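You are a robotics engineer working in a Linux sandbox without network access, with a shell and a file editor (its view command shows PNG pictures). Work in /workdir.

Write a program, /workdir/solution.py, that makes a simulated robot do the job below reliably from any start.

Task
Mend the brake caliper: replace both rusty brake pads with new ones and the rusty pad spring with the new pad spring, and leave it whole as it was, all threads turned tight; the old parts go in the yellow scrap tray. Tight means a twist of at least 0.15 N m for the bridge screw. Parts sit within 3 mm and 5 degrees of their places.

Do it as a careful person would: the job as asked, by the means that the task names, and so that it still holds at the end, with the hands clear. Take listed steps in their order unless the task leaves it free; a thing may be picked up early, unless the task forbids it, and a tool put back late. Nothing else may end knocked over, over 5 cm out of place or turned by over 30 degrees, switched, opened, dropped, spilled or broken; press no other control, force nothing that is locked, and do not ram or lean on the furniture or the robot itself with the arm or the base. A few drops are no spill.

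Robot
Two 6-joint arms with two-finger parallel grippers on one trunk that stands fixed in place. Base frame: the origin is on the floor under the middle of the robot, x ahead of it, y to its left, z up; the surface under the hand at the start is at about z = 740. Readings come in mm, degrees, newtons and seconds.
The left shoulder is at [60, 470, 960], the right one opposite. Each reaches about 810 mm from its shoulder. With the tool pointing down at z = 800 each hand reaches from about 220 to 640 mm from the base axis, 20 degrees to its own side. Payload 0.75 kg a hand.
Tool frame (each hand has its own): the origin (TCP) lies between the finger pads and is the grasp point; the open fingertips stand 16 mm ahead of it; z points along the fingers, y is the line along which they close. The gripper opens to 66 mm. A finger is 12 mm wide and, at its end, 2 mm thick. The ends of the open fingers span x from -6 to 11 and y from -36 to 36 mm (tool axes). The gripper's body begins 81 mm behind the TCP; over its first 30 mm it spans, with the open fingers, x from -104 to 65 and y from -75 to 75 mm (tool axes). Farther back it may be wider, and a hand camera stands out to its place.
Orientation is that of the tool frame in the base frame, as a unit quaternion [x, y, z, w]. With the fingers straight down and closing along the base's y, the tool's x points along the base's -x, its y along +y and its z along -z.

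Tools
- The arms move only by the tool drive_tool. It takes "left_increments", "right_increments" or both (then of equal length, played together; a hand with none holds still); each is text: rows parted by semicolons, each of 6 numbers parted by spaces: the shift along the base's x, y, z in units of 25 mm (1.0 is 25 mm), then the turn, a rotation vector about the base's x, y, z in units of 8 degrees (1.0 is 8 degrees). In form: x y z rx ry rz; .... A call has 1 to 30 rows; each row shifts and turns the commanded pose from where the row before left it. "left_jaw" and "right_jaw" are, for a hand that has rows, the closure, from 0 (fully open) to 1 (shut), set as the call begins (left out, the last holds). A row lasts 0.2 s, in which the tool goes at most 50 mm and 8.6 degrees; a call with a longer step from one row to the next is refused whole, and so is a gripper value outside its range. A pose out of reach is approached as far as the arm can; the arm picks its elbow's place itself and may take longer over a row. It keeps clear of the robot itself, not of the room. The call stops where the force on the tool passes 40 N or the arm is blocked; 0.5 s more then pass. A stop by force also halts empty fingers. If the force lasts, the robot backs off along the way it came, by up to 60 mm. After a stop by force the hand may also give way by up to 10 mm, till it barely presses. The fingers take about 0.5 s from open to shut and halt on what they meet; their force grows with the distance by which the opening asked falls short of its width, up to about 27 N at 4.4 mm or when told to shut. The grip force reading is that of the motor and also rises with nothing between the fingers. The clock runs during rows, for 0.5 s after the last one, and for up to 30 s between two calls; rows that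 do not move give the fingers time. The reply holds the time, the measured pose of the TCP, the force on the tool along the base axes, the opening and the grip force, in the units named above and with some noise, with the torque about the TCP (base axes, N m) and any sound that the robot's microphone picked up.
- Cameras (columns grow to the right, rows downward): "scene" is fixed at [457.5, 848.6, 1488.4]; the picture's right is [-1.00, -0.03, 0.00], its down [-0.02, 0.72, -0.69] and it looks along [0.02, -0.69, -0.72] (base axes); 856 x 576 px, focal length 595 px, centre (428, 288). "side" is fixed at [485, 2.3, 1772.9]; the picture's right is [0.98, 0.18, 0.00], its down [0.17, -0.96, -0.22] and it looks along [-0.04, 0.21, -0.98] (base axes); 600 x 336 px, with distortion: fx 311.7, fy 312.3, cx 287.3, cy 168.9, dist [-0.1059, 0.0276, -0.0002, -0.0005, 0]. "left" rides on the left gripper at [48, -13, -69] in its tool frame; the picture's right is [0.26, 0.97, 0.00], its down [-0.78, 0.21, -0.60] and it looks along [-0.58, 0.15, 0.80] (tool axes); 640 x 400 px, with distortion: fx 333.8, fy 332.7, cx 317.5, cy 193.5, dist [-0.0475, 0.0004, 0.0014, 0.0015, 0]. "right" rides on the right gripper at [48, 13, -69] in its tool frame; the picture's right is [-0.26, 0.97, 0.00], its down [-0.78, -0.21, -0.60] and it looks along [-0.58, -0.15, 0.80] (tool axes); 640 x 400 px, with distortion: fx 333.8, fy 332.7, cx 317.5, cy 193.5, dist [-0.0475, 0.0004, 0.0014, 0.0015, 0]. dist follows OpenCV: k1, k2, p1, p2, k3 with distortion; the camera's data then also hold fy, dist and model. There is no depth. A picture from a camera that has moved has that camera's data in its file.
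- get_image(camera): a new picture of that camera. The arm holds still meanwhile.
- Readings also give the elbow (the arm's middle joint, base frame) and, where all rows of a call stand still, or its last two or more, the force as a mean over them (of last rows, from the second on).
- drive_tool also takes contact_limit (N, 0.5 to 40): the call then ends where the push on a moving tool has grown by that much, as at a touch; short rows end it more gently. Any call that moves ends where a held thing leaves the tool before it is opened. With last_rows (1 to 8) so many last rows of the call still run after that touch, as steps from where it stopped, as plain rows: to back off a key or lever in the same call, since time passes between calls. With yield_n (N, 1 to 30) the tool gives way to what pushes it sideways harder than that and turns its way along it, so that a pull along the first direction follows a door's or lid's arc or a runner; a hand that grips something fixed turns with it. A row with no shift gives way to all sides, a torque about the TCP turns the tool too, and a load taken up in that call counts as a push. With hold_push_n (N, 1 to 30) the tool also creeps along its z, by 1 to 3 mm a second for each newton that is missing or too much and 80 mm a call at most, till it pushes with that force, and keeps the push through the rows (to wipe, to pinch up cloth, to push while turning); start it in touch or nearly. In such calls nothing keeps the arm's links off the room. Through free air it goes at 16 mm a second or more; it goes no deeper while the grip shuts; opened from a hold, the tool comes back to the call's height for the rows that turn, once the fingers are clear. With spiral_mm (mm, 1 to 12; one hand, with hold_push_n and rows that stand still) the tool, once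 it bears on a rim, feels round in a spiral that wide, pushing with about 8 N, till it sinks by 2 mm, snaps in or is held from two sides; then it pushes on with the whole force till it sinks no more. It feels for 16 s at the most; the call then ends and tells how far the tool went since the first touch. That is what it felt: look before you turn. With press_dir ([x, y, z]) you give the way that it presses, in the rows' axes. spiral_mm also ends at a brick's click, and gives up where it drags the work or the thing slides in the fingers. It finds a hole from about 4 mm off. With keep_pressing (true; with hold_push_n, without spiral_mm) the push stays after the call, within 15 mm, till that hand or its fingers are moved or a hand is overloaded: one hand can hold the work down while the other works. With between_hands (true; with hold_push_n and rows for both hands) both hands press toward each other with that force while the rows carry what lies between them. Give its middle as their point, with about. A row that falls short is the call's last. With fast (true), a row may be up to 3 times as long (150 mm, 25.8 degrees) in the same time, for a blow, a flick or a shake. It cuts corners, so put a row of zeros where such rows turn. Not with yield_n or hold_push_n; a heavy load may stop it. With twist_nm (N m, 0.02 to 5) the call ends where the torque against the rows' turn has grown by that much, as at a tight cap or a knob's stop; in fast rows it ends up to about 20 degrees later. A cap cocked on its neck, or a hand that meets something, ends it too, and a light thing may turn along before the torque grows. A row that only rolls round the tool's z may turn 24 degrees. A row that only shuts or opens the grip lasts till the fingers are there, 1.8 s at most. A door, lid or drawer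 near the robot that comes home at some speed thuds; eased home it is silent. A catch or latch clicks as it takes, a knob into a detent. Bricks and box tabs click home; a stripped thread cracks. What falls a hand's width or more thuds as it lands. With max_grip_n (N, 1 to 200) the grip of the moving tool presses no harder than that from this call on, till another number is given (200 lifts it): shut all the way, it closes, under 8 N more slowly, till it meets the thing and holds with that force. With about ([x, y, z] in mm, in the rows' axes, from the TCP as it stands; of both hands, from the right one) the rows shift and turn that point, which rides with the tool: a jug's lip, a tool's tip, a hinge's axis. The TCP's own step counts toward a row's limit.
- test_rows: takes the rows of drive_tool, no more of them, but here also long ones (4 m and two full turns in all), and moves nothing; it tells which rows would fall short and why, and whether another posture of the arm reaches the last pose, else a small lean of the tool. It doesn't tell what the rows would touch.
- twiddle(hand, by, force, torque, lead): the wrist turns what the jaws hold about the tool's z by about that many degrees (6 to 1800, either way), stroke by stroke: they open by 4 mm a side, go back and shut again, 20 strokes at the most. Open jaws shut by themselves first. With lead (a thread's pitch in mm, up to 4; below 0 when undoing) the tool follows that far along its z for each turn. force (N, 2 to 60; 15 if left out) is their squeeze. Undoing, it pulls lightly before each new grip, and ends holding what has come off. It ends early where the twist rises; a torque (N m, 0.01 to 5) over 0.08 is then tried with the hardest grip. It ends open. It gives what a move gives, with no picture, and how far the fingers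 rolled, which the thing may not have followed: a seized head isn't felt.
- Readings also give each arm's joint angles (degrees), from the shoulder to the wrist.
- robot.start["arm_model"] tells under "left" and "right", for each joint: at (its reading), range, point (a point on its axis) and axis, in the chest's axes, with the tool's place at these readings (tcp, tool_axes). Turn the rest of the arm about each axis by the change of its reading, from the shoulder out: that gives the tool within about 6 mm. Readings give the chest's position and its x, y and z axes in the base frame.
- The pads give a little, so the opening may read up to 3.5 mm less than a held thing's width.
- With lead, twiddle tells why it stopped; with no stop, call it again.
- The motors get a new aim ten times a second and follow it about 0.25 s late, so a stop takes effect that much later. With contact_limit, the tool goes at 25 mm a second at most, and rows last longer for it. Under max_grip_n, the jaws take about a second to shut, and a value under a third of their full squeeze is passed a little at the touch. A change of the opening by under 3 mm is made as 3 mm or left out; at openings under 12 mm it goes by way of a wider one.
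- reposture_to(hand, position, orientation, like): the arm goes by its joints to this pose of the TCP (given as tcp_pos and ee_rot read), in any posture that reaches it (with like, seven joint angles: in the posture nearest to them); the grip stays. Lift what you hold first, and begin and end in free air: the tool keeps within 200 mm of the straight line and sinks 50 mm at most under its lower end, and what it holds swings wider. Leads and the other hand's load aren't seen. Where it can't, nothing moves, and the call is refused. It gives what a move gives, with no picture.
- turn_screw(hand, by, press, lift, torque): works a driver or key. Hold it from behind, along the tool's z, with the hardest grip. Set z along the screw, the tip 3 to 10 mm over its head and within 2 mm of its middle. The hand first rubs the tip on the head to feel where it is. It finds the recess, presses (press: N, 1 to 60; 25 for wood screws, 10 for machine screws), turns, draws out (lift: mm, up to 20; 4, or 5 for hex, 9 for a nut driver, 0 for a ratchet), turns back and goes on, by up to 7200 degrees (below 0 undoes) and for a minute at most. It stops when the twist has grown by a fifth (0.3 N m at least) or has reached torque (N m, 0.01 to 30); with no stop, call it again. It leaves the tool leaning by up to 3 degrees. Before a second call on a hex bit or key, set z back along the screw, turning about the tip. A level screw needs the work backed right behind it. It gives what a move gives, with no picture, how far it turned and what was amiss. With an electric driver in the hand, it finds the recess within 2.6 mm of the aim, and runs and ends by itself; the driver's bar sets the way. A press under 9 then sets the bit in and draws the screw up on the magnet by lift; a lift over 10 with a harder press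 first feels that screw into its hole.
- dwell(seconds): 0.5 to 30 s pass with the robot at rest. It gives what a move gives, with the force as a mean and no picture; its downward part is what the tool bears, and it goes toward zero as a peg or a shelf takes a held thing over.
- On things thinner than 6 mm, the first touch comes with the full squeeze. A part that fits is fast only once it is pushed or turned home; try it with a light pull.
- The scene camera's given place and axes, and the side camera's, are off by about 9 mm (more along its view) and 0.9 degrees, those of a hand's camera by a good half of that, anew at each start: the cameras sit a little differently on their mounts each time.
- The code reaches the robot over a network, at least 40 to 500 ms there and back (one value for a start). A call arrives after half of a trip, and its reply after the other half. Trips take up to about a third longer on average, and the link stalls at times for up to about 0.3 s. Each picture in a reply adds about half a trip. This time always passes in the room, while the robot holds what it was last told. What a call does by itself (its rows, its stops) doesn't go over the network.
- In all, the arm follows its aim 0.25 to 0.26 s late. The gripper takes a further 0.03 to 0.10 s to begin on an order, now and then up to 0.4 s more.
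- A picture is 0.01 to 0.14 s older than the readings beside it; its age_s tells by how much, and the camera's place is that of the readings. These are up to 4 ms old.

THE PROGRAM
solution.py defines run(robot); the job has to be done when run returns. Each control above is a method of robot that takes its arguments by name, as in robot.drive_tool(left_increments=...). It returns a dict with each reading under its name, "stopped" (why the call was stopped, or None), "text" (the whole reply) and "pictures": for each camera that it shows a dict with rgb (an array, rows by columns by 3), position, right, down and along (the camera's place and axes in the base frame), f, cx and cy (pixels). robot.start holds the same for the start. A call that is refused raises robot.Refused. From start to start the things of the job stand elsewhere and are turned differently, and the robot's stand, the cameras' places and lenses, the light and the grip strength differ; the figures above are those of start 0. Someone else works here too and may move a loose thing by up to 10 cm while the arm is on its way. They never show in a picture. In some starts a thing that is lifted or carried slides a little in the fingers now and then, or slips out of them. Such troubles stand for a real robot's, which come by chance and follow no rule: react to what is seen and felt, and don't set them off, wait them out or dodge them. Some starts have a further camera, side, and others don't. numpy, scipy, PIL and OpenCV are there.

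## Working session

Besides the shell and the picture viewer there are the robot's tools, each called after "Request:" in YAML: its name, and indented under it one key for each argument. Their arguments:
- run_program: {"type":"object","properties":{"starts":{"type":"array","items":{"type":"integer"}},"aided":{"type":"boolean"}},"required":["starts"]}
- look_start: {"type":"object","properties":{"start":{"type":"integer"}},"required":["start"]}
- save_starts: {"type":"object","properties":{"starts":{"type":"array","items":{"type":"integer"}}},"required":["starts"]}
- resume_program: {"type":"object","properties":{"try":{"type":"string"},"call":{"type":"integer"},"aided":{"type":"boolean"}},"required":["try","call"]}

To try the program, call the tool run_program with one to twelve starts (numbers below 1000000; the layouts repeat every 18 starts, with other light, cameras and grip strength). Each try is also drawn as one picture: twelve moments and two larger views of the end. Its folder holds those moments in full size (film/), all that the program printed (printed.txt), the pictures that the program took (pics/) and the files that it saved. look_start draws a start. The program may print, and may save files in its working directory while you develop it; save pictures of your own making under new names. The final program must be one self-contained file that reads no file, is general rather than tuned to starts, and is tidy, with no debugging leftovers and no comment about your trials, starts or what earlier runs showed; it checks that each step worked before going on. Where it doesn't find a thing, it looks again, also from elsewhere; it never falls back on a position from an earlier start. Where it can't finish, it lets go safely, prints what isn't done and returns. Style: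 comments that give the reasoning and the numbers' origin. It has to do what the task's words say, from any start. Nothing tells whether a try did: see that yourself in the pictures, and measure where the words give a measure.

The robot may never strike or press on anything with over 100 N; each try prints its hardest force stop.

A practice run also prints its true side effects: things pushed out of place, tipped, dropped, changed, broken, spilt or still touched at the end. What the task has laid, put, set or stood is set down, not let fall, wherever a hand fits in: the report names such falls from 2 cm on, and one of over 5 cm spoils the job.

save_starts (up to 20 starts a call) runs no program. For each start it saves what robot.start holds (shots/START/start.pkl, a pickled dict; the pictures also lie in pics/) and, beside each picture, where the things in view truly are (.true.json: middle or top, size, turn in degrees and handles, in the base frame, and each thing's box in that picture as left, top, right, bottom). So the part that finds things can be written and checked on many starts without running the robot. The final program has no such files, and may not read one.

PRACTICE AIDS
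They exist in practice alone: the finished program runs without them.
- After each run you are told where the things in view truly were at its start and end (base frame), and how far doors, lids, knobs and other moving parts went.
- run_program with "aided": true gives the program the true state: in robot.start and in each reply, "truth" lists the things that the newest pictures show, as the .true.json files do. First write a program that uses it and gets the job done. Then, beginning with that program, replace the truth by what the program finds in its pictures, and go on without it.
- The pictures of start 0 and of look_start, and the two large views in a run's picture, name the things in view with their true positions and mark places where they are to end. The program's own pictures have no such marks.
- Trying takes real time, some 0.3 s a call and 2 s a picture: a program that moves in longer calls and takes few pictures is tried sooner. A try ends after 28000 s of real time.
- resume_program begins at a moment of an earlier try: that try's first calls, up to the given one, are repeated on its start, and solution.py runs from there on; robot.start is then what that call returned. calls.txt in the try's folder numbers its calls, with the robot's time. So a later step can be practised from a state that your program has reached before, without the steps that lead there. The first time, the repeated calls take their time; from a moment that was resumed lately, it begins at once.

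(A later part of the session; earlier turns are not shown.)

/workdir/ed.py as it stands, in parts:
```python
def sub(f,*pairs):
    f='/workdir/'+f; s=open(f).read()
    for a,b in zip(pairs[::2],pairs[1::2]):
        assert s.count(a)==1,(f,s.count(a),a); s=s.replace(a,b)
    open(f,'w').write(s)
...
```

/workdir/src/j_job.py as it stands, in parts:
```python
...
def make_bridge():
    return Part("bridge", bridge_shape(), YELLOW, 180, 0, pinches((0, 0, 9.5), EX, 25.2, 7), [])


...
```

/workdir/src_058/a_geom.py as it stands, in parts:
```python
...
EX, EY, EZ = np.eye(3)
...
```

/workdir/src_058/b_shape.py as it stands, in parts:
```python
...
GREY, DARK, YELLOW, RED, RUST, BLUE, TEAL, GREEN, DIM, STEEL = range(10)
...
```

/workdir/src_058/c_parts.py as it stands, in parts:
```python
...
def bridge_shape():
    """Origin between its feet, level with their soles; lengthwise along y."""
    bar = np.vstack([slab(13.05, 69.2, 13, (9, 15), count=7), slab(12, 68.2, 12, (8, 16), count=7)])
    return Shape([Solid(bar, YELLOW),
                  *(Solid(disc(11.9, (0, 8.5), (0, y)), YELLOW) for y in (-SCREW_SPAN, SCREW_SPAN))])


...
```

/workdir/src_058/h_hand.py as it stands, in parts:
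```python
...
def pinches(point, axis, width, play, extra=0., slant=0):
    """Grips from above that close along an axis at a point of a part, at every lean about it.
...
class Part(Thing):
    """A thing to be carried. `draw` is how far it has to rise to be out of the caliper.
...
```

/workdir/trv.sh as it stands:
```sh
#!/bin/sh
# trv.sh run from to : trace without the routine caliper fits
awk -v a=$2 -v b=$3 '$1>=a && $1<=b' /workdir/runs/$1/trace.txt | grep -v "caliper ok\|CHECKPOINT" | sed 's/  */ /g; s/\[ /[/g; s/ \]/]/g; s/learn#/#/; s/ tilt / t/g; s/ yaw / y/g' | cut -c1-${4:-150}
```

Request:
run_program:
  starts: [136,137,138,139,140,141,142,143,144,145,146,147]
  aided: true

```text
start 136: the program ran to its end; ended at 3639 s after 1883 calls; force stops 13, the hardest at 47 N; side effects: none; picture: runs/059_start136/film.png
truly, at the start (base frame, mm): new brake pad middle [498.0, -210.0, 776.0], turned -90.0 degrees; new brake pad middle [552.0, -210.0, 776.0], turned -90.0 degrees; new pad spring middle [374.0, -112.0, 746.0], turned -60.0 degrees; pad bridge middle [475.0, 50.0, 844.0], turned -90.0 degrees; bridge screw middle [475.0, 106.0, 843.0], turned -90.0 degrees; bridge screw middle [475.0, -6.0, 843.0], turned -90.0 degrees; rusty brake pad middle [456.0, 50.0, 816.0], turned -90.0 degrees; rusty brake pad middle [494.0, 50.0, 816.0], turned 90.0 degrees; rusty pad spring middle [475.0, 50.0, 836.0], turned -90.0 degrees; scrap top [485.0, 330.0, 744.0], turned -88.0 degrees; green t-handle hex key middle [320.0, -264.0, 800.0], turned -180.0 degrees; yellow scrap tray middle [485.0, 330.0, 760.0], turned -88.0 degrees; caliper leaflet middle [755.0, 187.0, 873.0], turned -110.0 degrees
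truly, at the end (base frame, mm): new brake pad middle [456.0, 51.0, 816.0], turned -90.0 degrees; new brake pad middle [493.0, 51.0, 816.0], turned 90.0 degrees; new pad spring middle [476.0, 49.0, 836.0], turned -90.0 degrees; pad bridge middle [475.0, 50.0, 844.0], turned -90.0 degrees; bridge screw middle [475.0, 106.0, 843.0], turned -109.0 degrees; bridge screw middle [475.0, -6.0, 843.0], turned 121.0 degrees; rusty brake pad middle [443.0, 291.0, 776.0], turned -87.0 degrees; rusty brake pad middle [456.0, 365.0, 776.0], turned 132.0 degrees; rusty pad spring middle [520.0, 311.0, 750.0], turned -108.0 degrees; scrap top [485.0, 330.0, 744.0], turned -88.0 degrees; green t-handle hex key middle [320.0, -264.0, 800.0], turned -180.0 degrees; yellow scrap tray middle [485.0, 330.0, 760.0], turned -88.0 degrees
379 817s   the rusty spring let go; trying again
629 1285s   the new pad let go; trying again
808 1649s   the new spring let go; trying again
861 1759s   the new spring was not between the fingers; trying again
913 1850s   the new spring was not between the fingers; trying again
966 1931s   the new spring was not between the fingers; trying again
999 1998s   the new spring was not between the fingers; trying again
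1046 2084s   the new spring was not between the fingers; trying again
1099 2175s   the new spring was not between the fingers; trying again
1146 2258s   the new spring was not between the fingers; trying again
1194 2339s   the new spring was not between the fingers; trying again
1237 2422s   the new spring was not between the fingers; trying again
1368 2706s   the new spring let go; trying again
1719 3328s   the far screw took up to 0.28 N m
1881 3630s   the hinge screw took up to 0.30 N m
1881 3630s The caliper is mended.
calls 1883 pics 309 sim 3639s real 1880s cpu 295s

start 137: the program ran to its end; ended at 2729 s after 1283 calls; force stops 0; side effects: none; picture: runs/059_start137/film.png
truly, at the start (base frame, mm): new brake pad middle [498.0, -310.0, 776.0], turned -90.0 degrees; new brake pad middle [552.0, -310.0, 776.0], turned -90.0 degrees; new pad spring middle [348.0, -5.0, 746.0], turned 63.0 degrees; pad bridge middle [475.0, -50.0, 844.0], turned -90.0 degrees; bridge screw middle [475.0, 6.0, 843.0], turned -90.0 degrees; bridge screw middle [475.0, -106.0, 843.0], turned -90.0 degrees; rusty brake pad middle [456.0, -50.0, 816.0], turned -90.0 degrees; rusty brake pad middle [494.0, -50.0, 816.0], turned 90.0 degrees; rusty pad spring middle [475.0, -50.0, 836.0], turned -90.0 degrees; scrap top [485.0, 230.0, 744.0], turned -88.0 degrees; green t-handle hex key middle [320.0, -364.0, 800.0], turned -180.0 degrees; yellow scrap tray middle [485.0, 230.0, 760.0], turned -88.0 degrees
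truly, at the end (base frame, mm): new brake pad middle [494.0, -49.0, 816.0], turned 90.0 degrees; new brake pad middle [457.0, -50.0, 816.0], turned -90.0 degrees; new pad spring middle [475.0, -50.0, 836.0], turned 90.0 degrees; pad bridge middle [475.0, -50.0, 844.0], turned -90.0 degrees; bridge screw middle [475.0, 6.0, 843.0], turned -170.0 degrees; bridge screw middle [475.0, -106.0, 843.0], turned -107.0 degrees; rusty brake pad middle [517.0, 284.0, 776.0], turned -48.0 degrees; rusty brake pad middle [505.0, 193.0, 751.0], turned 72.0 degrees; rusty pad spring middle [454.0, 263.0, 750.0], turned 72.0 degrees; scrap top [486.0, 230.0, 744.0], turned -88.0 degrees; green t-handle hex key middle [320.0, -364.0, 800.0], turned -180.0 degrees; yellow scrap tray middle [486.0, 230.0, 760.0], turned -88.0 degrees
455 1051s   the rusty pad let go; trying again
604 1361s   the new pad let go; trying again
645 1448s   the new pad let go; trying again
680 1524s   the new pad is not where it was; trying again
1129 2406s   the far screw took up to 0.24 N m
1281 2718s   the hinge screw took up to 0.28 N m
1281 2718s The caliper is mended.
calls 1283 pics 189 sim 2729s real 1438s cpu 126s

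start 138: the program ran to its end; ended at 3013 s after 1602 calls; force stops 1, the hardest at 40 N; side effects: bc worn spring was dropped, not set down; picture: runs/059_start138/film.png
truly, at the start (base frame, mm): new brake pad middle [498.0, -310.0, 776.0], turned -90.0 degrees; new brake pad middle [552.0, -310.0, 776.0], turned -90.0 degrees; new pad spring middle [390.0, -192.0, 746.0], turned 111.0 degrees; pad bridge middle [475.0, -50.0, 844.0], turned -90.0 degrees; bridge screw middle [475.0, 6.0, 843.0], turned -90.0 degrees; bridge screw middle [475.0, -106.0, 843.0], turned -90.0 degrees; rusty brake pad middle [457.0, -50.0, 816.0], turned -90.0 degrees; rusty brake pad middle [494.0, -50.0, 816.0], turned 90.0 degrees; rusty pad spring middle [475.0, -50.0, 836.0], turned -90.0 degrees; scrap top [485.0, 230.0, 744.0], turned -88.0 degrees; green t-handle hex key middle [320.0, -364.0, 800.0], turned -180.0 degrees; yellow scrap tray middle [485.0, 230.0, 760.0], turned -88.0 degrees
truly, at the end (base frame, mm): new brake pad middle [494.0, -49.0, 816.0], turned 90.0 degrees; new brake pad middle [457.0, -49.0, 816.0], turned -90.0 degrees; new pad spring middle [476.0, -50.0, 836.0], turned 90.0 degrees; pad bridge middle [475.0, -50.0, 844.0], turned -90.0 degrees; bridge screw middle [475.0, 6.0, 843.0], turned 167.0 degrees; bridge screw middle [475.0, -106.0, 843.0], turned -105.0 degrees; rusty brake pad middle [453.0, 283.0, 776.0], turned 52.0 degrees; rusty brake pad middle [439.0, 193.0, 776.0], turned 92.0 degrees; rusty pad spring middle [492.0, 216.0, 750.0], turned 75.0 degrees; scrap top [485.0, 230.0, 744.0], turned -88.0 degrees; green t-handle hex key middle [320.0, -364.0, 800.0], turned -180.0 degrees; yellow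 scrap tray middle [485.0, 230.0, 760.0], turned -88.0 degrees
393 823s   the bridge let go; trying again
451 939s   the bridge let go; trying again
490 1024s   the rusty spring slipped out of the fingers; trying again
557 1136s   the rusty spring was not between the fingers; trying again
596 1217s   the rusty spring let go; trying again
685 1394s   the rusty spring slipped out of the fingers; trying again
725 1481s   the rusty spring let go; trying again
1409 2656s   the far screw took up to 0.22 N m
1600 3004s   the hinge screw took up to 0.22 N m
1600 3004s Not done: the rusty spring fell into the tray and was left as it lay.
calls 1602 pics 218 sim 3013s real 1578s cpu 156s

start 139: the program ran to its end; ended at 3492 s after 1902 calls; force stops 0; side effects: none; picture: runs/059_start139/film.png
truly, at the start (base frame, mm): new brake pad middle [498.0, -310.0, 776.0], turned -90.0 degrees; new brake pad middle [552.0, -310.0, 776.0], turned -90.0 degrees; new pad spring middle [368.0, -48.0, 746.0], turned -74.0 degrees; pad bridge middle [475.0, -50.0, 844.0], turned -90.0 degrees; bridge screw middle [475.0, 6.0, 843.0], turned -90.0 degrees; bridge screw middle [475.0, -106.0, 843.0], turned -90.0 degrees; rusty brake pad middle [456.0, -50.0, 816.0], turned -90.0 degrees; rusty brake pad middle [494.0, -50.0, 816.0], turned 90.0 degrees; rusty pad spring middle [475.0, -50.0, 836.0], turned -90.0 degrees; scrap top [485.0, 230.0, 744.0], turned -88.0 degrees; green t-handle hex key middle [320.0, -364.0, 800.0], turned -180.0 degrees; yellow scrap tray middle [485.0, 230.0, 760.0], turned -88.0 degrees
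truly, at the end (base frame, mm): new brake pad middle [457.0, -49.0, 816.0], turned -90.0 degrees; new brake pad middle [494.0, -49.0, 816.0], turned 90.0 degrees; new pad spring middle [474.0, -49.0, 836.0], turned -90.0 degrees; pad bridge middle [475.0, -51.0, 844.0], turned -90.0 degrees; bridge screw middle [475.0, 6.0, 843.0], turned -40.0 degrees; bridge screw middle [475.0, -106.0, 843.0], turned -104.0 degrees; rusty brake pad middle [453.0, 265.0, 776.0], turned 132.0 degrees; rusty brake pad middle [439.0, 192.0, 776.0], turned 92.0 degrees; rusty pad spring middle [520.0, 265.0, 750.0], turned 92.0 degrees; scrap top [485.0, 230.0, 744.0], turned -88.0 degrees; green t-handle hex key middle [320.0, -364.0, 800.0], turned -180.0 degrees; yellow scrap tray middle [485.0, 230.0, 760.0], turned -88.0 degrees
403 834s   the rusty spring is not where it was; trying again
444 924s   the rusty spring let go; trying again
483 993s   the rusty spring let go; trying again
556 1123s   the rusty pad slipped out of the fingers; trying again
658 1298s   the rusty pad let go; trying again
701 1388s   the rusty pad does not come free; trying again
726 1428s   the rusty pad does not come free; trying again
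750 1468s   the rusty pad does not come free; trying again
775 1522s   the rusty pad let go; trying again
815 1617s   the rusty pad let go; trying again
887 1738s   the new pad let go; trying again
917 1802s   the new pad is not where it was; trying again
945 1859s   the new pad is not where it was; trying again
1011 1987s   the new pad is not where it was; trying again
1052 2070s   the new pad slipped out of the fingers; trying again
1675 3099s   the far screw took up to 0.22 N m
1900 3483s   the hinge screw took up to 0.21 N m
1900 3483s The caliper is mended.
calls 1902 pics 284 sim 3492s real 1784s cpu 210s

start 140: the program ran to its end; ended at 3513 s after 1883 calls; force stops 0; side effects: none; picture: runs/059_start140/film.png
truly, at the start (base frame, mm): new brake pad middle [548.0, -360.0, 776.0], turned -90.0 degrees; new brake pad middle [602.0, -360.0, 776.0], turned -90.0 degrees; new pad spring middle [347.0, -152.0, 746.0], turned -110.0 degrees; pad bridge middle [525.0, -100.0, 844.0], turned -90.0 degrees; bridge screw middle [525.0, -44.0, 843.0], turned -90.0 degrees; bridge screw middle [525.0, -156.0, 843.0], turned -90.0 degrees; rusty brake pad middle [506.0, -100.0, 816.0], turned -90.0 degrees; rusty brake pad middle [544.0, -100.0, 816.0], turned 90.0 degrees; rusty pad spring middle [525.0, -100.0, 836.0], turned -90.0 degrees; scrap top [535.0, 180.0, 744.0], turned -88.0 degrees; green t-handle hex key middle [370.0, -414.0, 800.0], turned -180.0 degrees; yellow scrap tray middle [535.0, 180.0, 760.0], turned -88.0 degrees
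truly, at the end (base frame, mm): new brake pad middle [543.0, -100.0, 816.0], turned 90.0 degrees; new brake pad middle [507.0, -100.0, 816.0], turned -90.0 degrees; new pad spring middle [525.0, -99.0, 836.0], turned -90.0 degrees; pad bridge middle [525.0, -100.0, 844.0], turned -90.0 degrees; bridge screw middle [525.0, -44.0, 843.0], turned -102.0 degrees; bridge screw middle [525.0, -156.0, 843.0], turned -108.0 degrees; rusty brake pad middle [542.0, 151.0, 765.0], turned -128.0 degrees; rusty brake pad middle [556.0, 137.0, 751.0], turned -128.0 degrees; rusty pad spring middle [504.0, 208.0, 750.0], turned 72.0 degrees; scrap top [534.0, 174.0, 744.0], turned -87.0 degrees; green t-handle hex key middle [370.0, -414.0, 800.0], turned -180.0 degrees
457 918s   the rusty pad let go; trying again
499 1013s   the rusty pad slipped out of the fingers; trying again
579 1163s   the rusty pad let go; trying again
626 1259s   the rusty pad slipped out of the fingers; trying again
685 1377s   the rusty pad met something above its place; trying again
723 1442s   the rusty pad met something above its place; trying again
762 1511s   the rusty pad met something above its place; trying again
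783 1548s   the rusty pad is not where it was; trying again
827 1628s   the rusty pad is not where it was; trying again
877 1728s   the rusty pad met something above its place; trying again
999 1928s   the new pad let go; trying again
1038 1992s   the new pad is not where it was; trying again
1139 2209s   the new pad slipped out of the fingers; trying again
1256 2426s   the bridge let go; trying again
1297 2501s   the bridge let go; trying again
1690 3156s   the far screw took up to 0.31 N m
1881 3503s   the hinge screw took up to 0.31 N m
1881 3503s The caliper is mended.
calls 1883 pics 303 sim 3513s real 1790s cpu 198s

start 141: the program ran to its end; ended at 1421 s after 651 calls; force stops 0; side effects: none; picture: runs/059_start141/film.png
truly, at the start (base frame, mm): new brake pad middle [548.0, -160.0, 776.0], turned -90.0 degrees; new brake pad middle [602.0, -160.0, 776.0], turned -90.0 degrees; new pad spring middle [456.0, -286.0, 746.0], turned 57.0 degrees; pad bridge middle [525.0, 100.0, 844.0], turned -90.0 degrees; bridge screw middle [525.0, 156.0, 843.0], turned -90.0 degrees; bridge screw middle [525.0, 44.0, 843.0], turned -90.0 degrees; rusty brake pad middle [506.0, 100.0, 816.0], turned -90.0 degrees; rusty brake pad middle [544.0, 100.0, 816.0], turned 90.0 degrees; rusty pad spring middle [525.0, 100.0, 836.0], turned -90.0 degrees; scrap top [535.0, 380.0, 744.0], turned -88.0 degrees; green t-handle hex key middle [370.0, -214.0, 800.0], turned -180.0 degrees; yellow scrap tray middle [535.0, 380.0, 760.0], turned -88.0 degrees
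truly, at the end (base frame, mm): new brake pad middle [548.0, -160.0, 776.0], turned -90.0 degrees; new brake pad middle [602.0, -160.0, 776.0], turned -90.0 degrees; new pad spring middle [456.0, -286.0, 746.0], turned 57.0 degrees; pad bridge middle [520.0, 101.0, 846.0], turned -95.0 degrees; bridge screw middle [525.0, 156.0, 848.0], turned 154.0 degrees; bridge screw middle [515.0, 45.0, 852.0], turned 80.0 degrees; rusty brake pad middle [507.0, 100.0, 816.0], turned -90.0 degrees; rusty brake pad middle [544.0, 100.0, 816.0], turned 90.0 degrees; rusty pad spring middle [525.0, 100.0, 836.0], turned -90.0 degrees; scrap top [535.0, 380.0, 744.0], turned -88.0 degrees; green t-handle hex key middle [370.0, -214.0, 800.0], turned -180.0 degrees; yellow scrap tray middle [535.0, 380.0, 760.0], turned -88.0 degrees
378 812s   the bridge does not lift; trying again
380 815s   the bridge let go; trying again
402 864s   the bridge lies where no hand can swing it; trying again
421 906s   the bridge lies where no hand can swing it; trying again
440 946s   the bridge lies where no hand can swing it; trying again
459 989s   the bridge lies where no hand can swing it; trying again
478 1033s   the bridge lies where no hand can swing it; trying again
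497 1074s   the bridge lies where no hand can swing it; trying again
516 1117s   the bridge lies where no hand can swing it; trying again
535 1157s   the bridge lies where no hand can swing it; trying again
554 1198s   the bridge lies where no hand can swing it; trying again
573 1242s   the bridge lies where no hand can swing it; trying again
592 1283s   the bridge lies where no hand can swing it; trying again
611 1325s   the bridge lies where no hand can swing it; trying again
630 1369s   the bridge lies where no hand can swing it; trying again
649 1410s Stopped, since the bridge lies where no hand can swing it. Not done: swing the bridge aside; scrap the rusty spring; scrap the first rusty pad; scrap the second rusty pad; fit the first new pad; fit the second new pad; fit the new spring; swing the bridge back; drop the far screw into its hole; tighten the far screw; tighten the hinge screw.
calls 651 pics 135 sim 1421s real 848s cpu 80s

start 142: the program ran to its end; ended at 2329 s after 1150 calls; force stops 0; side effects: none; picture: runs/059_start142/film.png
truly, at the start (base frame, mm): new brake pad middle [498.0, -310.0, 776.0], turned -90.0 degrees; new brake pad middle [552.0, -310.0, 776.0], turned -90.0 degrees; new pad spring middle [605.0, -332.0, 746.0], turned -88.0 degrees; pad bridge middle [475.0, -50.0, 844.0], turned -90.0 degrees; bridge screw middle [475.0, 6.0, 843.0], turned -90.0 degrees; bridge screw middle [475.0, -106.0, 843.0], turned -90.0 degrees; rusty brake pad middle [456.0, -50.0, 816.0], turned -90.0 degrees; rusty brake pad middle [494.0, -50.0, 816.0], turned 90.0 degrees; rusty pad spring middle [475.0, -50.0, 836.0], turned -90.0 degrees; scrap top [485.0, 230.0, 744.0], turned -88.0 degrees; green t-handle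 hex key middle [320.0, -364.0, 800.0], turned -180.0 degrees; yellow scrap tray middle [485.0, 230.0, 760.0], turned -88.0 degrees
truly, at the end (base frame, mm): new brake pad middle [494.0, -49.0, 816.0], turned 90.0 degrees; new brake pad middle [456.0, -50.0, 816.0], turned -90.0 degrees; new pad spring middle [475.0, -49.0, 836.0], turned -90.0 degrees; pad bridge middle [475.0, -50.0, 844.0], turned -90.0 degrees; bridge screw middle [475.0, 6.0, 843.0], turned -152.0 degrees; bridge screw middle [475.0, -106.0, 843.0], turned -109.0 degrees; rusty brake pad middle [518.0, 285.0, 776.0], turned -48.0 degrees; rusty brake pad middle [504.0, 193.0, 751.0], turned 72.0 degrees; rusty pad spring middle [452.0, 265.0, 750.0], turned 72.0 degrees; scrap top [485.0, 230.0, 744.0], turned -88.0 degrees; green t-handle hex key middle [320.0, -364.0, 800.0], turned -180.0 degrees; yellow scrap tray middle [485.0, 230.0, 760.0], turned -88.0 degrees
458 1032s   the rusty pad let go; trying again
1015 2045s   the far screw took up to 0.31 N m
1148 2319s   the hinge screw took up to 0.28 N m
1148 2319s The caliper is mended.
calls 1150 pics 154 sim 2329s real 1317s cpu 96s

start 143: the program ran to its end; ended at 3650 s after 2055 calls; force stops 1, the hardest at 40 N; side effects: bc worn0 was dropped, not set down; picture: runs/059_start143/film.png
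truly, at the start (base frame, mm): new brake pad middle [498.0, -210.0, 776.0], turned -90.0 degrees; new brake pad middle [552.0, -210.0, 776.0], turned -90.0 degrees; new pad spring middle [707.0, -196.0, 746.0], turned 125.0 degrees; pad bridge middle [475.0, 50.0, 844.0], turned -90.0 degrees; bridge screw middle [475.0, 106.0, 843.0], turned -90.0 degrees; bridge screw middle [475.0, -6.0, 843.0], turned -90.0 degrees; rusty brake pad middle [456.0, 50.0, 816.0], turned -90.0 degrees; rusty brake pad middle [494.0, 50.0, 816.0], turned 90.0 degrees; rusty pad spring middle [475.0, 50.0, 836.0], turned -90.0 degrees; scrap top [485.0, 330.0, 744.0], turned -88.0 degrees; green t-handle hex key middle [320.0, -264.0, 800.0], turned -180.0 degrees; yellow scrap tray middle [485.0, 330.0, 760.0], turned -88.0 degrees
truly, at the end (base frame, mm): new brake pad middle [494.0, 49.0, 816.0], turned 90.0 degrees; new brake pad middle [457.0, 49.0, 816.0], turned -90.0 degrees; new pad spring middle [475.0, 52.0, 836.0], turned -90.0 degrees; pad bridge middle [475.0, 50.0, 844.0], turned -90.0 degrees; bridge screw middle [475.0, 106.0, 843.0], turned -105.0 degrees; bridge screw middle [475.0, -6.0, 843.0], turned -173.0 degrees; rusty brake pad middle [419.0, 318.0, 776.0], turned -96.0 degrees; rusty brake pad middle [454.0, 293.0, 776.0], turned -88.0 degrees; rusty pad spring middle [506.0, 370.0, 750.0], turned -105.0 degrees; scrap top [485.0, 330.0, 744.0], turned -88.0 degrees; green t-handle hex key middle [320.0, -264.0, 800.0], turned -180.0 degrees; yellow scrap tray middle [485.0, 330.0, 760.0], turned -88.0 degrees
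384 756s   the bridge let go; trying again
404 799s   the bridge lies where no hand can swing it; trying again
423 844s   the bridge lies where no hand can swing it; trying again
442 884s   the bridge lies where no hand can swing it; trying again
461 925s   the bridge lies where no hand can swing it; trying again
537 1048s   the rusty spring let go; trying again
618 1210s   the rusty pad slipped out of the fingers; trying again
646 1270s   the rusty pad is not where it was; trying again
736 1446s   the new pad let go; trying again
861 1670s   the new pad let go; trying again
896 1730s   the new pad slipped out of the fingers; trying again
974 1858s   the new pad slipped out of the fingers; trying again
1113 2099s   the new spring let go; trying again
1172 2222s   the new spring slipped out of the fingers; trying again
1290 2430s   the bridge let go; trying again
1819 3256s   the far screw took up to 0.22 N m
2053 3640s   the hinge screw took up to 0.24 N m
2053 3640s Not done: the rusty pad fell into the tray and was left as it lay.
calls 2055 pics 302 sim 3650s real 1900s cpu 241s

start 144: the program ran to its end; ended at 2705 s after 1141 calls; force stops 0; side effects: none; picture: runs/059_start144/film.png
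truly, at the start (base frame, mm): new brake pad middle [498.0, -110.0, 776.0], turned -90.0 degrees; new brake pad middle [552.0, -110.0, 776.0], turned -90.0 degrees; new pad spring middle [417.0, -27.0, 746.0], turned 41.0 degrees; pad bridge middle [475.0, 150.0, 844.0], turned -90.0 degrees; bridge screw middle [475.0, 206.0, 843.0], turned -90.0 degrees; bridge screw middle [475.0, 94.0, 843.0], turned -90.0 degrees; rusty brake pad middle [456.0, 150.0, 816.0], turned -90.0 degrees; rusty brake pad middle [494.0, 150.0, 816.0], turned 90.0 degrees; rusty pad spring middle [475.0, 150.0, 836.0], turned -90.0 degrees; scrap top [485.0, 430.0, 744.0], turned -88.0 degrees; green t-handle hex key middle [320.0, -164.0, 800.0], turned -180.0 degrees; yellow scrap tray middle [485.0, 430.0, 760.0], turned -88.0 degrees; caliper leaflet middle [774.0, 314.0, 873.0], turned -104.0 degrees
truly, at the end (base frame, mm): new brake pad middle [494.0, 150.0, 816.0], turned 90.0 degrees; new brake pad middle [457.0, 150.0, 816.0], turned -90.0 degrees; new pad spring middle [476.0, 149.0, 836.0], turned 90.0 degrees; pad bridge middle [475.0, 150.0, 844.0], turned -90.0 degrees; bridge screw middle [475.0, 206.0, 843.0], turned -107.0 degrees; bridge screw middle [475.0, 94.0, 843.0], turned -37.0 degrees; rusty brake pad middle [535.0, 396.0, 776.0], turned -88.0 degrees; rusty brake pad middle [468.0, 465.0, 776.0], turned 172.0 degrees; rusty pad spring middle [454.0, 393.0, 750.0], turned -108.0 degrees; scrap top [486.0, 430.0, 744.0], turned -88.0 degrees; green t-handle hex key middle [320.0, -164.0, 800.0], turned -180.0 degrees; yellow scrap tray middle [486.0, 430.0, 760.0], turned -88.0 degrees
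264 741s   the bridge let go; trying again
303 828s   the bridge let go; trying again
342 914s   the bridge let go; trying again
625 1529s   the new spring let go; trying again
960 2298s   the far screw took up to 0.23 N m
1139 2696s   the hinge screw took up to 0.24 N m
1139 2696s The caliper is mended.
calls 1141 pics 184 sim 2704s real 1422s cpu 112s

start 145: the program ran to its end; ended at 2324 s after 1069 calls; force stops 0; side effects: none; picture: runs/059_start145/film.png
truly, at the start (base frame, mm): new brake pad middle [498.0, -410.0, 776.0], turned -90.0 degrees; new brake pad middle [552.0, -410.0, 776.0], turned -90.0 degrees; new pad spring middle [593.0, -133.0, 746.0], turned -68.0 degrees; pad bridge middle [475.0, -150.0, 844.0], turned -90.0 degrees; bridge screw middle [475.0, -94.0, 843.0], turned -90.0 degrees; bridge screw middle [475.0, -206.0, 843.0], turned -90.0 degrees; rusty brake pad middle [457.0, -150.0, 816.0], turned -90.0 degrees; rusty brake pad middle [494.0, -150.0, 816.0], turned 90.0 degrees; rusty pad spring middle [475.0, -150.0, 836.0], turned -90.0 degrees; scrap top [485.0, 130.0, 744.0], turned -88.0 degrees; green t-handle hex key middle [320.0, -464.0, 800.0], turned -180.0 degrees; yellow scrap tray middle [485.0, 130.0, 760.0], turned -88.0 degrees
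truly, at the end (base frame, mm): new brake pad middle [457.0, -150.0, 816.0], turned -90.0 degrees; new brake pad middle [494.0, -149.0, 816.0], turned 90.0 degrees; new pad spring middle [477.0, -148.0, 836.0], turned -90.0 degrees; pad bridge middle [475.0, -149.0, 844.0], turned -90.0 degrees; bridge screw middle [475.0, -94.0, 843.0], turned 33.0 degrees; bridge screw middle [475.0, -206.0, 843.0], turned -109.0 degrees; rusty brake pad middle [471.0, 74.0, 776.0], turned -28.0 degrees; rusty brake pad middle [518.0, 167.0, 776.0], turned 112.0 degrees; rusty pad spring middle [453.0, 164.0, 750.0], turned -88.0 degrees; scrap top [485.0, 130.0, 744.0], turned -88.0 degrees; green t-handle hex key middle [320.0, -464.0, 800.0], turned -180.0 degrees
273 709s   the bridge let go; trying again
919 2012s   the far screw took up to 0.31 N m
1067 2316s   the hinge screw took up to 0.29 N m
1067 2316s The caliper is mended.
calls 1069 pics 161 sim 2324s real 1328s cpu 113s

start 146: the program ran to its end; ended at 1543 s after 761 calls; force stops 0; side effects: none; picture: runs/059_start146/film.png
truly, at the start (base frame, mm): new brake pad middle [498.0, -210.0, 776.0], turned -90.0 degrees; new brake pad middle [552.0, -210.0, 776.0], turned -90.0 degrees; new pad spring middle [699.0, -262.0, 746.0], turned -103.0 degrees; pad bridge middle [475.0, 50.0, 844.0], turned -90.0 degrees; bridge screw middle [475.0, 106.0, 843.0], turned -90.0 degrees; bridge screw middle [475.0, -6.0, 843.0], turned -90.0 degrees; rusty brake pad middle [456.0, 50.0, 816.0], turned -90.0 degrees; rusty brake pad middle [494.0, 50.0, 816.0], turned 90.0 degrees; rusty pad spring middle [475.0, 50.0, 836.0], turned -90.0 degrees; scrap top [485.0, 330.0, 744.0], turned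 -88.0 degrees; yellow scrap tray middle [485.0, 330.0, 760.0], turned -88.0 degrees; green t-handle hex key middle [320.0, -264.0, 800.0], turned -180.0 degrees
truly, at the end (base frame, mm): new brake pad middle [498.0, -210.0, 776.0], turned -90.0 degrees; new brake pad middle [552.0, -210.0, 776.0], turned -90.0 degrees; new pad spring middle [699.0, -262.0, 746.0], turned -103.0 degrees; pad bridge middle [471.0, 51.0, 846.0], turned -94.0 degrees; bridge screw middle [475.0, 106.0, 848.0], turned 159.0 degrees; bridge screw middle [465.0, -4.0, 854.0], turned -11.0 degrees; rusty brake pad middle [456.0, 50.0, 816.0], turned -90.0 degrees; rusty brake pad middle [494.0, 50.0, 816.0], turned 90.0 degrees; rusty pad spring middle [474.0, 50.0, 836.0], turned -90.0 degrees; scrap top [485.0, 330.0, 744.0], turned -88.0 degrees; green t-handle hex key middle [320.0, -264.0, 800.0], turned -180.0 degrees; yellow scrap tray middle [485.0, 330.0, 760.0], turned -88.0 degrees
422 835s   the bridge let go; trying again
443 878s   the bridge lies where no hand can swing it; trying again
462 917s   the bridge lies where no hand can swing it; trying again
481 955s   the bridge lies where no hand can swing it; trying again
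516 1032s   the bridge lies where no hand can swing it; trying again
535 1068s   the bridge lies where no hand can swing it; trying again
554 1107s   the bridge lies where no hand can swing it; trying again
573 1147s   the bridge lies where no hand can swing it; trying again
593 1186s   the bridge lies where no hand can swing it; trying again
628 1260s   the bridge lies where no hand can swing it; trying again
664 1337s   the bridge lies where no hand can swing it; trying again
683 1374s   the bridge lies where no hand can swing it; trying again
702 1414s   the bridge lies where no hand can swing it; trying again
721 1451s   the bridge lies where no hand can swing it; trying again
740 1492s   the bridge lies where no hand can swing it; trying again
759 1532s Stopped, since the bridge lies where no hand can swing it. Not done: swing the bridge aside; scrap the rusty spring; scrap the first rusty pad; scrap the second rusty pad; fit the first new pad; fit the second new pad; fit the new spring; swing the bridge back; drop the far screw into its hole; tighten the far screw; tighten the hinge screw.
calls 761 pics 169 sim 1542s real 910s cpu 101s

start 147: the program ran to its end; ended at 2743 s after 1372 calls; force stops 0; side effects: none; picture: runs/059_start147/film.png
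truly, at the start (base frame, mm): new brake pad middle [498.0, -210.0, 776.0], turned -90.0 degrees; new brake pad middle [552.0, -210.0, 776.0], turned -90.0 degrees; new pad spring middle [322.0, 9.0, 746.0], turned 88.0 degrees; pad bridge middle [475.0, 50.0, 844.0], turned -90.0 degrees; bridge screw middle [475.0, 106.0, 843.0], turned -90.0 degrees; bridge screw middle [475.0, -6.0, 843.0], turned -90.0 degrees; rusty brake pad middle [456.0, 50.0, 816.0], turned -90.0 degrees; rusty brake pad middle [494.0, 50.0, 816.0], turned 90.0 degrees; rusty pad spring middle [475.0, 50.0, 836.0], turned -90.0 degrees; scrap top [485.0, 330.0, 744.0], turned -88.0 degrees; green t-handle hex key middle [320.0, -264.0, 800.0], turned -180.0 degrees; yellow scrap tray middle [485.0, 330.0, 760.0], turned -88.0 degrees; caliper leaflet middle [719.0, 161.0, 873.0], turned -95.0 degrees
truly, at the end (base frame, mm): new brake pad middle [494.0, 49.0, 816.0], turned 90.0 degrees; new brake pad middle [457.0, 49.0, 816.0], turned -90.0 degrees; new pad spring middle [474.0, 50.0, 836.0], turned -91.0 degrees; pad bridge middle [475.0, 50.0, 844.0], turned -90.0 degrees; bridge screw middle [475.0, 106.0, 843.0], turned -107.0 degrees; bridge screw middle [475.0, -6.0, 843.0], turned -25.0 degrees; rusty brake pad middle [537.0, 295.0, 776.0], turned -88.0 degrees; rusty brake pad middle [467.0, 401.0, 776.0], turned 12.0 degrees; rusty pad spring middle [454.0, 309.0, 750.0], turned -108.0 degrees; scrap top [485.0, 330.0, 744.0], turned -88.0 degrees; green t-handle hex key middle [320.0, -264.0, 800.0], turned -180.0 degrees; yellow scrap tray middle [485.0, 330.0, 760.0], turned -88.0 degrees
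439 967s   the rusty pad slipped out of the fingers; trying again
511 1114s   the rusty pad let go; trying again
1194 2375s   the far screw took up to 0.23 N m
1370 2732s   the hinge screw took up to 0.23 N m
1370 2732s The caliper is mended.
calls 1372 pics 171 sim 2743s real 1480s cpu 115s
```

```bash
cd /workdir && python3 - <<'E'
from ed import *
sub('src/j_job.py', '''    return Part("bridge", bridge_shape(), YELLOW, 180, 0, pinches((0, 0, 9.5), EX, 25.2, 7), [])
''', '''    # By its middle; or beyond the pads' tabs, if it has come down askew and leaves no gap beside one.
    grips = pinches((0, 0, 9.5), EX, 25.2, 7) + pinches((0, -30, 9.5), EX, 25.2, 7, 4)
    return Part("bridge", bridge_shape(), YELLOW, 180, 0, grips, [])
''')
E
./trv.sh 059_start138 690 775 170; echo; ./trv.sh 059_start143 590 680 170
```

```text
 693 1412 #212 p124 l rack NO 29/0.85 d 0.0/0.0 
 693 1412 #213 p124 l hex key NO 0/0.00 d 0.0/0.0 
 693 1412 #214 p124 l scrap tray NO 40/0.91 d 0.0/0.0 at [9.9 280.1 21.5] y2 t1 ERR [-0.1 0.1 1.5] y-0 t0
 698 1424 #216 p125 l rack NO 0/0.00 d 0.0/0.0 
 698 1424 #217 p125 l hex key NO 0/0.00 d 0.0/0.0 
 698 1424 #218 p125 l scrap tray ok 175/0.91 d 0.5/0.2 at [9.6 280. 21.4] y2 t1 ERR [-0.4 -0. 1.4] y-0 t0
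 698 1424 wit#7 [390.6 10.2 739.5] up [0. -0. 1.]
 700 1435 #219 p126 l rusty spring ok 138/1.00 d 0.4/0.2 at [-90.2 61.9 6.2] y175 t0 ERR [-0.2 -1.1 0.2] y-0 t0
 702 1442 #220 p127 l rusty spring ok 137/0.96 d 0.6/0.2 at [-90.3 62.2 6.4] y175 t0 ERR [-0.3 -0.8 0.4] y-0 t0
 702 1442 located True None [0. -0. 1.] at [-90.3 62.2 6.4] y175 t0 ERR [-0.3 -0.8 0.4] y-0 t0
 705 1448 #221 p128 l scrap tray ok 179/0.98 d 1.3/0.2 at [9.4 280.2 21.6] y2 t1 ERR [-0.6 0.2 1.6] y-0 t0
 706 1448 pick rusty spring left w 20 x0.0 lean 5 [-54. 66. 48. 0. 64. -55.] at [-90.3 62.2 6.4] y175 t0 ERR [-0.3 -0.8 0.4] y-0 t0
 709 1456 #222 p130 l rusty spring ok 150/0.97 d 0.1/0.1 at [-90.3 62.2 6.4] y175 t0 ERR [-0.3 -0.8 0.4] y-0 t0
 712 1459 #223 p131 l rusty spring ok 158/0.95 d 0.3/0.1 at [-90.4 62.2 6.5] y175 t0 ERR [-0.4 -0.8 0.5] y-0 t0
 715 1462 settle True 2 [-0.8 0.4 0.4 -0.8 -0.6 -0.3]
 716 1462 #224 p132 l rusty spring ok 136/0.93 d 0.2/0.2 at [-90.4 62.2 6.5] y175 t0 ERR [-0.4 -0.8 0.5] y-0 t0
 717 1464 settle True 0 [-0.6 0.6 0.7 -0. -0.1 -0.1]
 718 1466 shut 20.2 force 26
 720 1469 settle True 1 [-0.6 1.9 -2.8 0.5 0.1 0.]
 721 1469 #225 p133 l rusty spring ok 147/0.93 d 0.5/0.4 at [-89.4 59.7 39.7] y175 t1 ERR [-0.4 -0.3 -0.3] y-0 t0
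 723 1478 INJECT at [17. 267. 128.8] y165 t1 ERR [106. 207. 88.8] y-10 t0
 725 1481 REPLY drive_tool None | heard: thud stops so far: 1, the hardest at 40 N
 725 1481 ## the rusty spring let go; trying again
 725 1481 whereabouts rusty spring [499.5 214.3 863.1]
 729 1487 #227 p134 l rack NO 0/0.00 d 0.0/0.0 
 729 1487 #228 p134 l hex key NO 0/0.00 d 0.0/0.0 
 729 1487 #229 p134 l scrap tray ok 132/0.99 d 1.1/0.2 at [9.7 279.2 21.9] y2 t0 ERR [-0.3 -0.8 1.9] y-0 t0
 733 1495 #231 p135 l rack NO 12/0.71 d 0.0/0.0 
 733 1495 #232 p135 l hex key NO 11/0.36 d 0.0/0.0 
 733 1495 #233 p135 l scrap tray ok 187/0.99 d 1.5/0.5 at [10. 279.8 21.8] y2 t0 ERR [0. -0.2 1.8] y0 t0
 738 1506 #234 p136 l caliper NO 36/1.00 d 0.0/0.0 
 738 1506 #235 p136 l rack NO 0/0.00 d 0.0/0.0 
 738 1506 #236 p136 l hex key NO 0/0.00 d 0.0/0.0 
 738 1506 #237 p136 l scrap tray ok 192/0.98 d 0.5/0.2 at [10.1 279.9 21.9] y2 t0 ERR [0.1 -0.1 1.9] y-0 t0
 738 1506 wit#8 [498.6 213.9 744.9] up [-0. 0. -1.]
 741 1519 #238 p137 l rusty spring ok 31/1.00 d 1.0/1.5 at [17.2 266.7 -1.8] y-16 t178 ERR [0.2 0.7 -11.8] y-1 t0
 743 1523 #239 p138 l rusty spring NO 0/0.00 d 0.0/0.0 at [17.2 266.7 -1.8] y-16 t178 ERR [0.2 0.7 -11.8] y-1 t0
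 743 1523 located True scrap tray [-0. 0. -1.] at [17.2 266.7 -1.8] y-16 t178 ERR [0.2 0.7 -11.8] y-1 t0
 746 1528 #240 p139 l scrap tray ok 177/0.99 d 1.2/0.1 at [9.9 280. 22.] y2 t0 ERR [-0.1 0. 2.] y-0 t0
 747 1528 ## scrap the first rusty pad
 749 1531 #241 p141 l scrap tray ok 176/0.99 d 0.4/0.1 at [9.8 280.1 22.] y2 t0 ERR [-0.2 0.1 2.] y-0 t0
 750 1531 pick rusty pad right w 4.5 x0.0 lean 25 [36. 59. 46. 26. 63. -60.] at [18.5 0. 76.] y-180 t0 ERR [-0.5 0. 0.] y0 t0
 756 1552 #243 p143 r rusty pad ok 57/0.86 d 0.2/0.0 at [18.5 -0. 76.] y-180 t0 ERR [-0.5 -0. 0.] y0 t0
 759 1555 #245 p144 r rusty pad ok 53/0.75 d 0.1/0.0 at [18.5 -0. 76.] y-180 t0 ERR [-0.5 -0. 0.] y0 t0
 762 1559 settle True 2 [-0.5 -0.9 0.5 -0.3 0.5 0.2]
 763 1559 #247 p145 r rusty pad ok 46/0.77 d 0.1/0.0 at [18.6 -0. 76.] y-180 t0 ERR [-0.4 -0. 0.] y0 t0
 765 1562 settle True 1 [-0.1 -0.7 0.9 -0.1 0.3 0.1]
 766 1564 shut 4.6 force 26
 768 1569 settle True 0 [-0.9 -0.3 -0.6 0.3 0.2 0.2]
 769 1569 #248 p146 r rusty pad NO 50/0.56 d 0.0/0.0 at [18.3 -0.8 140.] y-180 t0 ERR [-0.7 -1.8 -1.] y0 t1
 769 1569 #249 p146 r rusty pad ok 45/0.68 d 0.1/0.2 at [18.7 -0.7 141.] y180 t1 ERR [-0.3 -1.7 0.] y-0 t1
 769 1569 refit [-0.7 -0.4 -0.8 0.2 0.7 0.2] gap 4.6
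 769 1569 set_down None [370. 50. 772.] 160
 773 1585 #250 p147 r rusty pad ok 79/0.85 d 0.2/0.2 at [-111.2 101.8 62.3] y160 t1 ERR [-0.2 -0.2 0.3] y0 t1

 590 1156 #180 p108 l scrap tray ok 44/0.98 d 0.3/0.1 at [10.5 279.8 21.6] y2 t0 ERR [0.5 -0.2 1.6] y-0 t0
 590 1156 #181 p108 l rusty spring NO 18/0.11 d 0.0/0.0 at [44.6 262.7 37.5] y162 t1 ERR [15.6 -3.3 -13.5] y-1 t58
 590 1156 refit [0. -0. 0. 0. 0. 0.] gap 19.0
 592 1164 settle True 1 [-1.9 0.4 -1. -0. -0.1 -0.5]
 593 1166 release at [44.2 261.9 11.4] y162 t0 ERR [15.2 -4.1 -39.6] y-1 t58 lead [-0. 1.2 0.6 -0.1 -0.6 0.1]
 597 1171 ## scrap the first rusty pad
 599 1175 #182 p109 l scrap tray ok 158/0.98 d 1.3/0.1 at [10.3 279.8 21.8] y2 t0 ERR [0.3 -0.2 1.8] y-0 t0
 600 1175 pick rusty pad left w 4.5 x0.0 lean 10 [-45. 55. 51. -10. 64. 47.] at [-18.5 0. 76.] y-0 t0 ERR [0.5 0. 0.] y0 t0
 604 1185 #184 p111 l rusty pad ok 81/0.93 d 0.1/0.0 at [-18.5 0. 76.] y-0 t0 ERR [0.5 0. -0.] y-0 t0
 606 1186 #186 p112 l rusty pad ok 94/0.92 d 0.1/0.1 at [-18.5 0. 76.] y-0 t0 ERR [0.5 0. -0.] y-0 t0
 608 1189 settle True 1 [0.2 0.9 1.5 0.1 0. 0.]
 609 1189 #188 p113 l rusty pad ok 81/0.88 d 0.1/0.0 at [-18.5 0. 76.] y-0 t0 ERR [0.5 0. -0.] y-0 t0
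 611 1192 settle True 0 [-0.9 -0.7 -0.4 0.2 -0.1 -0.2]
 612 1193 shut 4.6 force 28
 614 1198 settle True 0 [0.9 -0.1 -1. -0.4 -0.1 0.]
 615 1198 #189 p114 l rusty pad ok 84/0.90 d 0.4/0.4 at [-18.3 -0.8 143.1] y-0 t0 ERR [-0.3 0.2 0.1] y-0 t1
 617 1210 REPLY drive_tool stopped in row 15 (left hand): the held thing left the tool; the commanded pose is now the measured one | heard: thud stopped in row 15 (left h
 618 1210 ## the rusty pad slipped out of the fingers; trying again
 618 1210 whereabouts rusty pad [423.3 282.4 896.1]
 621 1216 #191 p115 l rack NO 15/1.00 d 0.0/0.0 
 621 1216 #192 p115 l hex key NO 0/0.00 d 0.0/0.0 
 621 1216 #193 p115 l scrap tray ok 168/0.88 d 1.9/0.4 at [8.9 280.7 22.2] y2 t0 ERR [-1.1 0.7 2.2] y-0 t0
 625 1224 #195 p116 l rack NO 0/0.00 d 0.0/0.0 
 625 1224 #196 p116 l hex key NO 0/0.00 d 0.0/0.0 
 625 1224 #197 p116 l scrap tray ok 183/1.00 d 1.5/0.2 at [9.6 280.8 22.2] y2 t0 ERR [-0.4 0.8 2.2] y-0 t0
 630 1236 #198 p117 l caliper NO 25/0.99 d 0.0/0.0 
 630 1236 #199 p117 l rack NO 0/0.00 d 0.0/0.0 
 630 1236 #200 p117 l hex key NO 0/0.00 d 0.0/0.0 
 630 1236 #201 p117 l scrap tray ok 134/0.99 d 1.8/0.2 at [9.7 280.6 22.2] y2 t0 ERR [-0.3 0.6 2.2] y-0 t0
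 630 1236 wit#6 [496.3 318.8 745.4] up [-1. -0.1 0.1] [410.2 323.2 776.6] up [-0.1 -0. 1.]
 633 1249 #202 p118 l rusty pad NO 21/0.45 d 0.0/0.0 at [28.8 262.6 6.] y-54 t83 ERR [84.8 -5.4 -30.] y-48 t0
 635 1253 #203 p119 l rusty pad ok 69/0.79 d 1.7/4.1 at [30. 262.8 5.] y-77 t85 ERR [86. -5.2 -31.] y-71 t0
 638 1256 #204 p120 l rusty pad NO 18/0.60 d 0.0/0.0 at [30. 262.8 5.] y-77 t85 ERR [86. -5.2 -31.] y-71 t0
 638 1256 located True scrap tray [-1. -0.1 0.1] at [28.8 262.6 6.] y-54 t83 ERR [84.8 -5.4 -30.] y-48 t0
 640 1259 #205 p121 l scrap tray ok 177/0.98 d 0.6/0.1 at [9.6 280.6 22.3] y2 t0 ERR [-0.4 0.6 2.3] y-0 t0
 641 1259 pick rusty pad left w 27.5 x1.7 lean 10 [-17. 49. 83. -11. 38. 4.] at [28.7 262.6 6.2] y-54 t83 ERR [84.7 -5.4 -29.8] y-48 t0
 644 1268 #206 p123 l scrap tray ok 146/0.97 d 1.2/0.2 at [9.8 280.5 22.2] y2 t0 ERR [-0.2 0.5 2.2] y-0 t0
 644 1268 #207 p123 l rusty pad NO 10/0.37 d 0.0/0.0 at [28.9 262.5 6.] y-54 t83 ERR [84.9 -5.5 -30.] y-48 t0
 646 1270 #208 p124 l scrap tray ok 75/0.97 d 0.4/0.0 at [9.8 280.5 22.1] y2 t0 ERR [-0.2 0.5 2.1] y-0 t0
 646 1270 #209 p124 l rusty pad NO 0/0.00 d 0.0/0.0 at [28.9 262.5 6.] y-54 t83 ERR [84.9 -5.5 -30.] y-48 t0
 646 1270 ## the rusty pad is not where it was; trying again
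 646 1270 whereabouts rusty pad [423.3 282.4 896.1]
 651 1280 #211 p125 l rack NO 0/0.00 d 0.0/0.0 
 651 1280 #212 p125 l hex key NO 0/0.00 d 0.0/0.0 
 651 1280 #213 p125 l scrap tray ok 161/0.88 d 1.0/0.1 at [8.9 280. 22.3] y2 t0 ERR [-1.1 0. 2.3] y-0 t0
 655 1288 #215 p126 l rack NO 0/0.00 d 0.0/0.0 
 655 1288 #216 p126 l hex key NO 9/0.75 d 0.0/0.0 
 655 1288 #217 p126 l scrap tray ok 173/1.00 d 1.6/0.2 at [9.5 280.5 22.4] y2 t0 ERR [-0.5 0.5 2.4] y-0 t0
 660 1300 #218 p127 l caliper NO 0/0.00 d 0.0/0.0 
 660 1300 #219 p127 l rack NO 0/0.00 d 0.0/0.0 
 660 1300 #220 p127 l hex key NO 0/0.00 d 0.0/0.0 
 660 1300 #221 p127 l scrap tray ok 189/1.00 d 1.8/0.3 at [9.6 280.3 22.4] y2 t0 ERR [-0.4 0.3 2.4] y-0 t0
 663 1305 #222 p128 l caliper NO 0/0.00 d 0.0/0.0 
 663 1305 #223 p128 l rack NO 0/0.00 d 0.0/0.0 
 663 1305 #224 p128 l hex key NO 0/0.00 d 0.0/0.0 
 663 1305 #225 p128 l scrap tray ok 201/0.98 d 0.6/0.1 at [9.6 280.3 22.5] y2 t0 ERR [-0.4 0.3 2.5] y-0 t0
 667 1313 #227 p129 l rack NO 13/0.81 d 0.0/0.0 
 667 1313 #228 p129 l hex key NO 0/0.00 d 0.0/0.0 
 667 1313 #229 p129 l scrap tray ok 163/0.99 d 0.9/0.2 at [9.5 280.6 22.5] y2 t0 ERR [-0.5 0.6 2.5] y-0 t0
 672 1324 #231 p130 l rack NO 0/0.00 d 0.0/0.0 
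 672 1324 #232 p130 l hex key NO 0/0.00 d 0.0/0.0 
 672 1324 #233 p130 l scrap tray ok 194/0.99 d 1.5/0.3 at [9.9 280.5 22.6] y2 t0 ERR [-0.1 0.5 2.6] y-0 t0
 672 1324 wit#8 [494. 375.4 746.2] up [-0.8 0.1 -0.6] [410.6 322.8 775.7] up [-0. 0. 1.]
 675 1338 #234 p131 l rusty pad NO 16/0.40 d 0.0/0.0 at [27.1 319.2 6.8] y-20 t124 ERR [83.1 51.2 -29.2] y-14 t0
 677 1342 #235 p132 l rusty pad NO 23/0.41 d 0.0/0.0 at [27.1 319.2 6.8] y-20 t124 ERR [83.1 51.2 -29.2] y-14 t0
 677 1342 located True scrap tray [-0.8 0.1 -0.6] at [27.1 319.2 6.8] y-20 t124 ERR [83.1 51.2 -29.2] y-14 t0
 680 1346 #236 p133 l scrap tray ok 178/0.98 d 0.9/0.1 at [9.8 280.5 22.6] y2 t0 ERR [-0.2 0.5 2.6] y-0 t0
```

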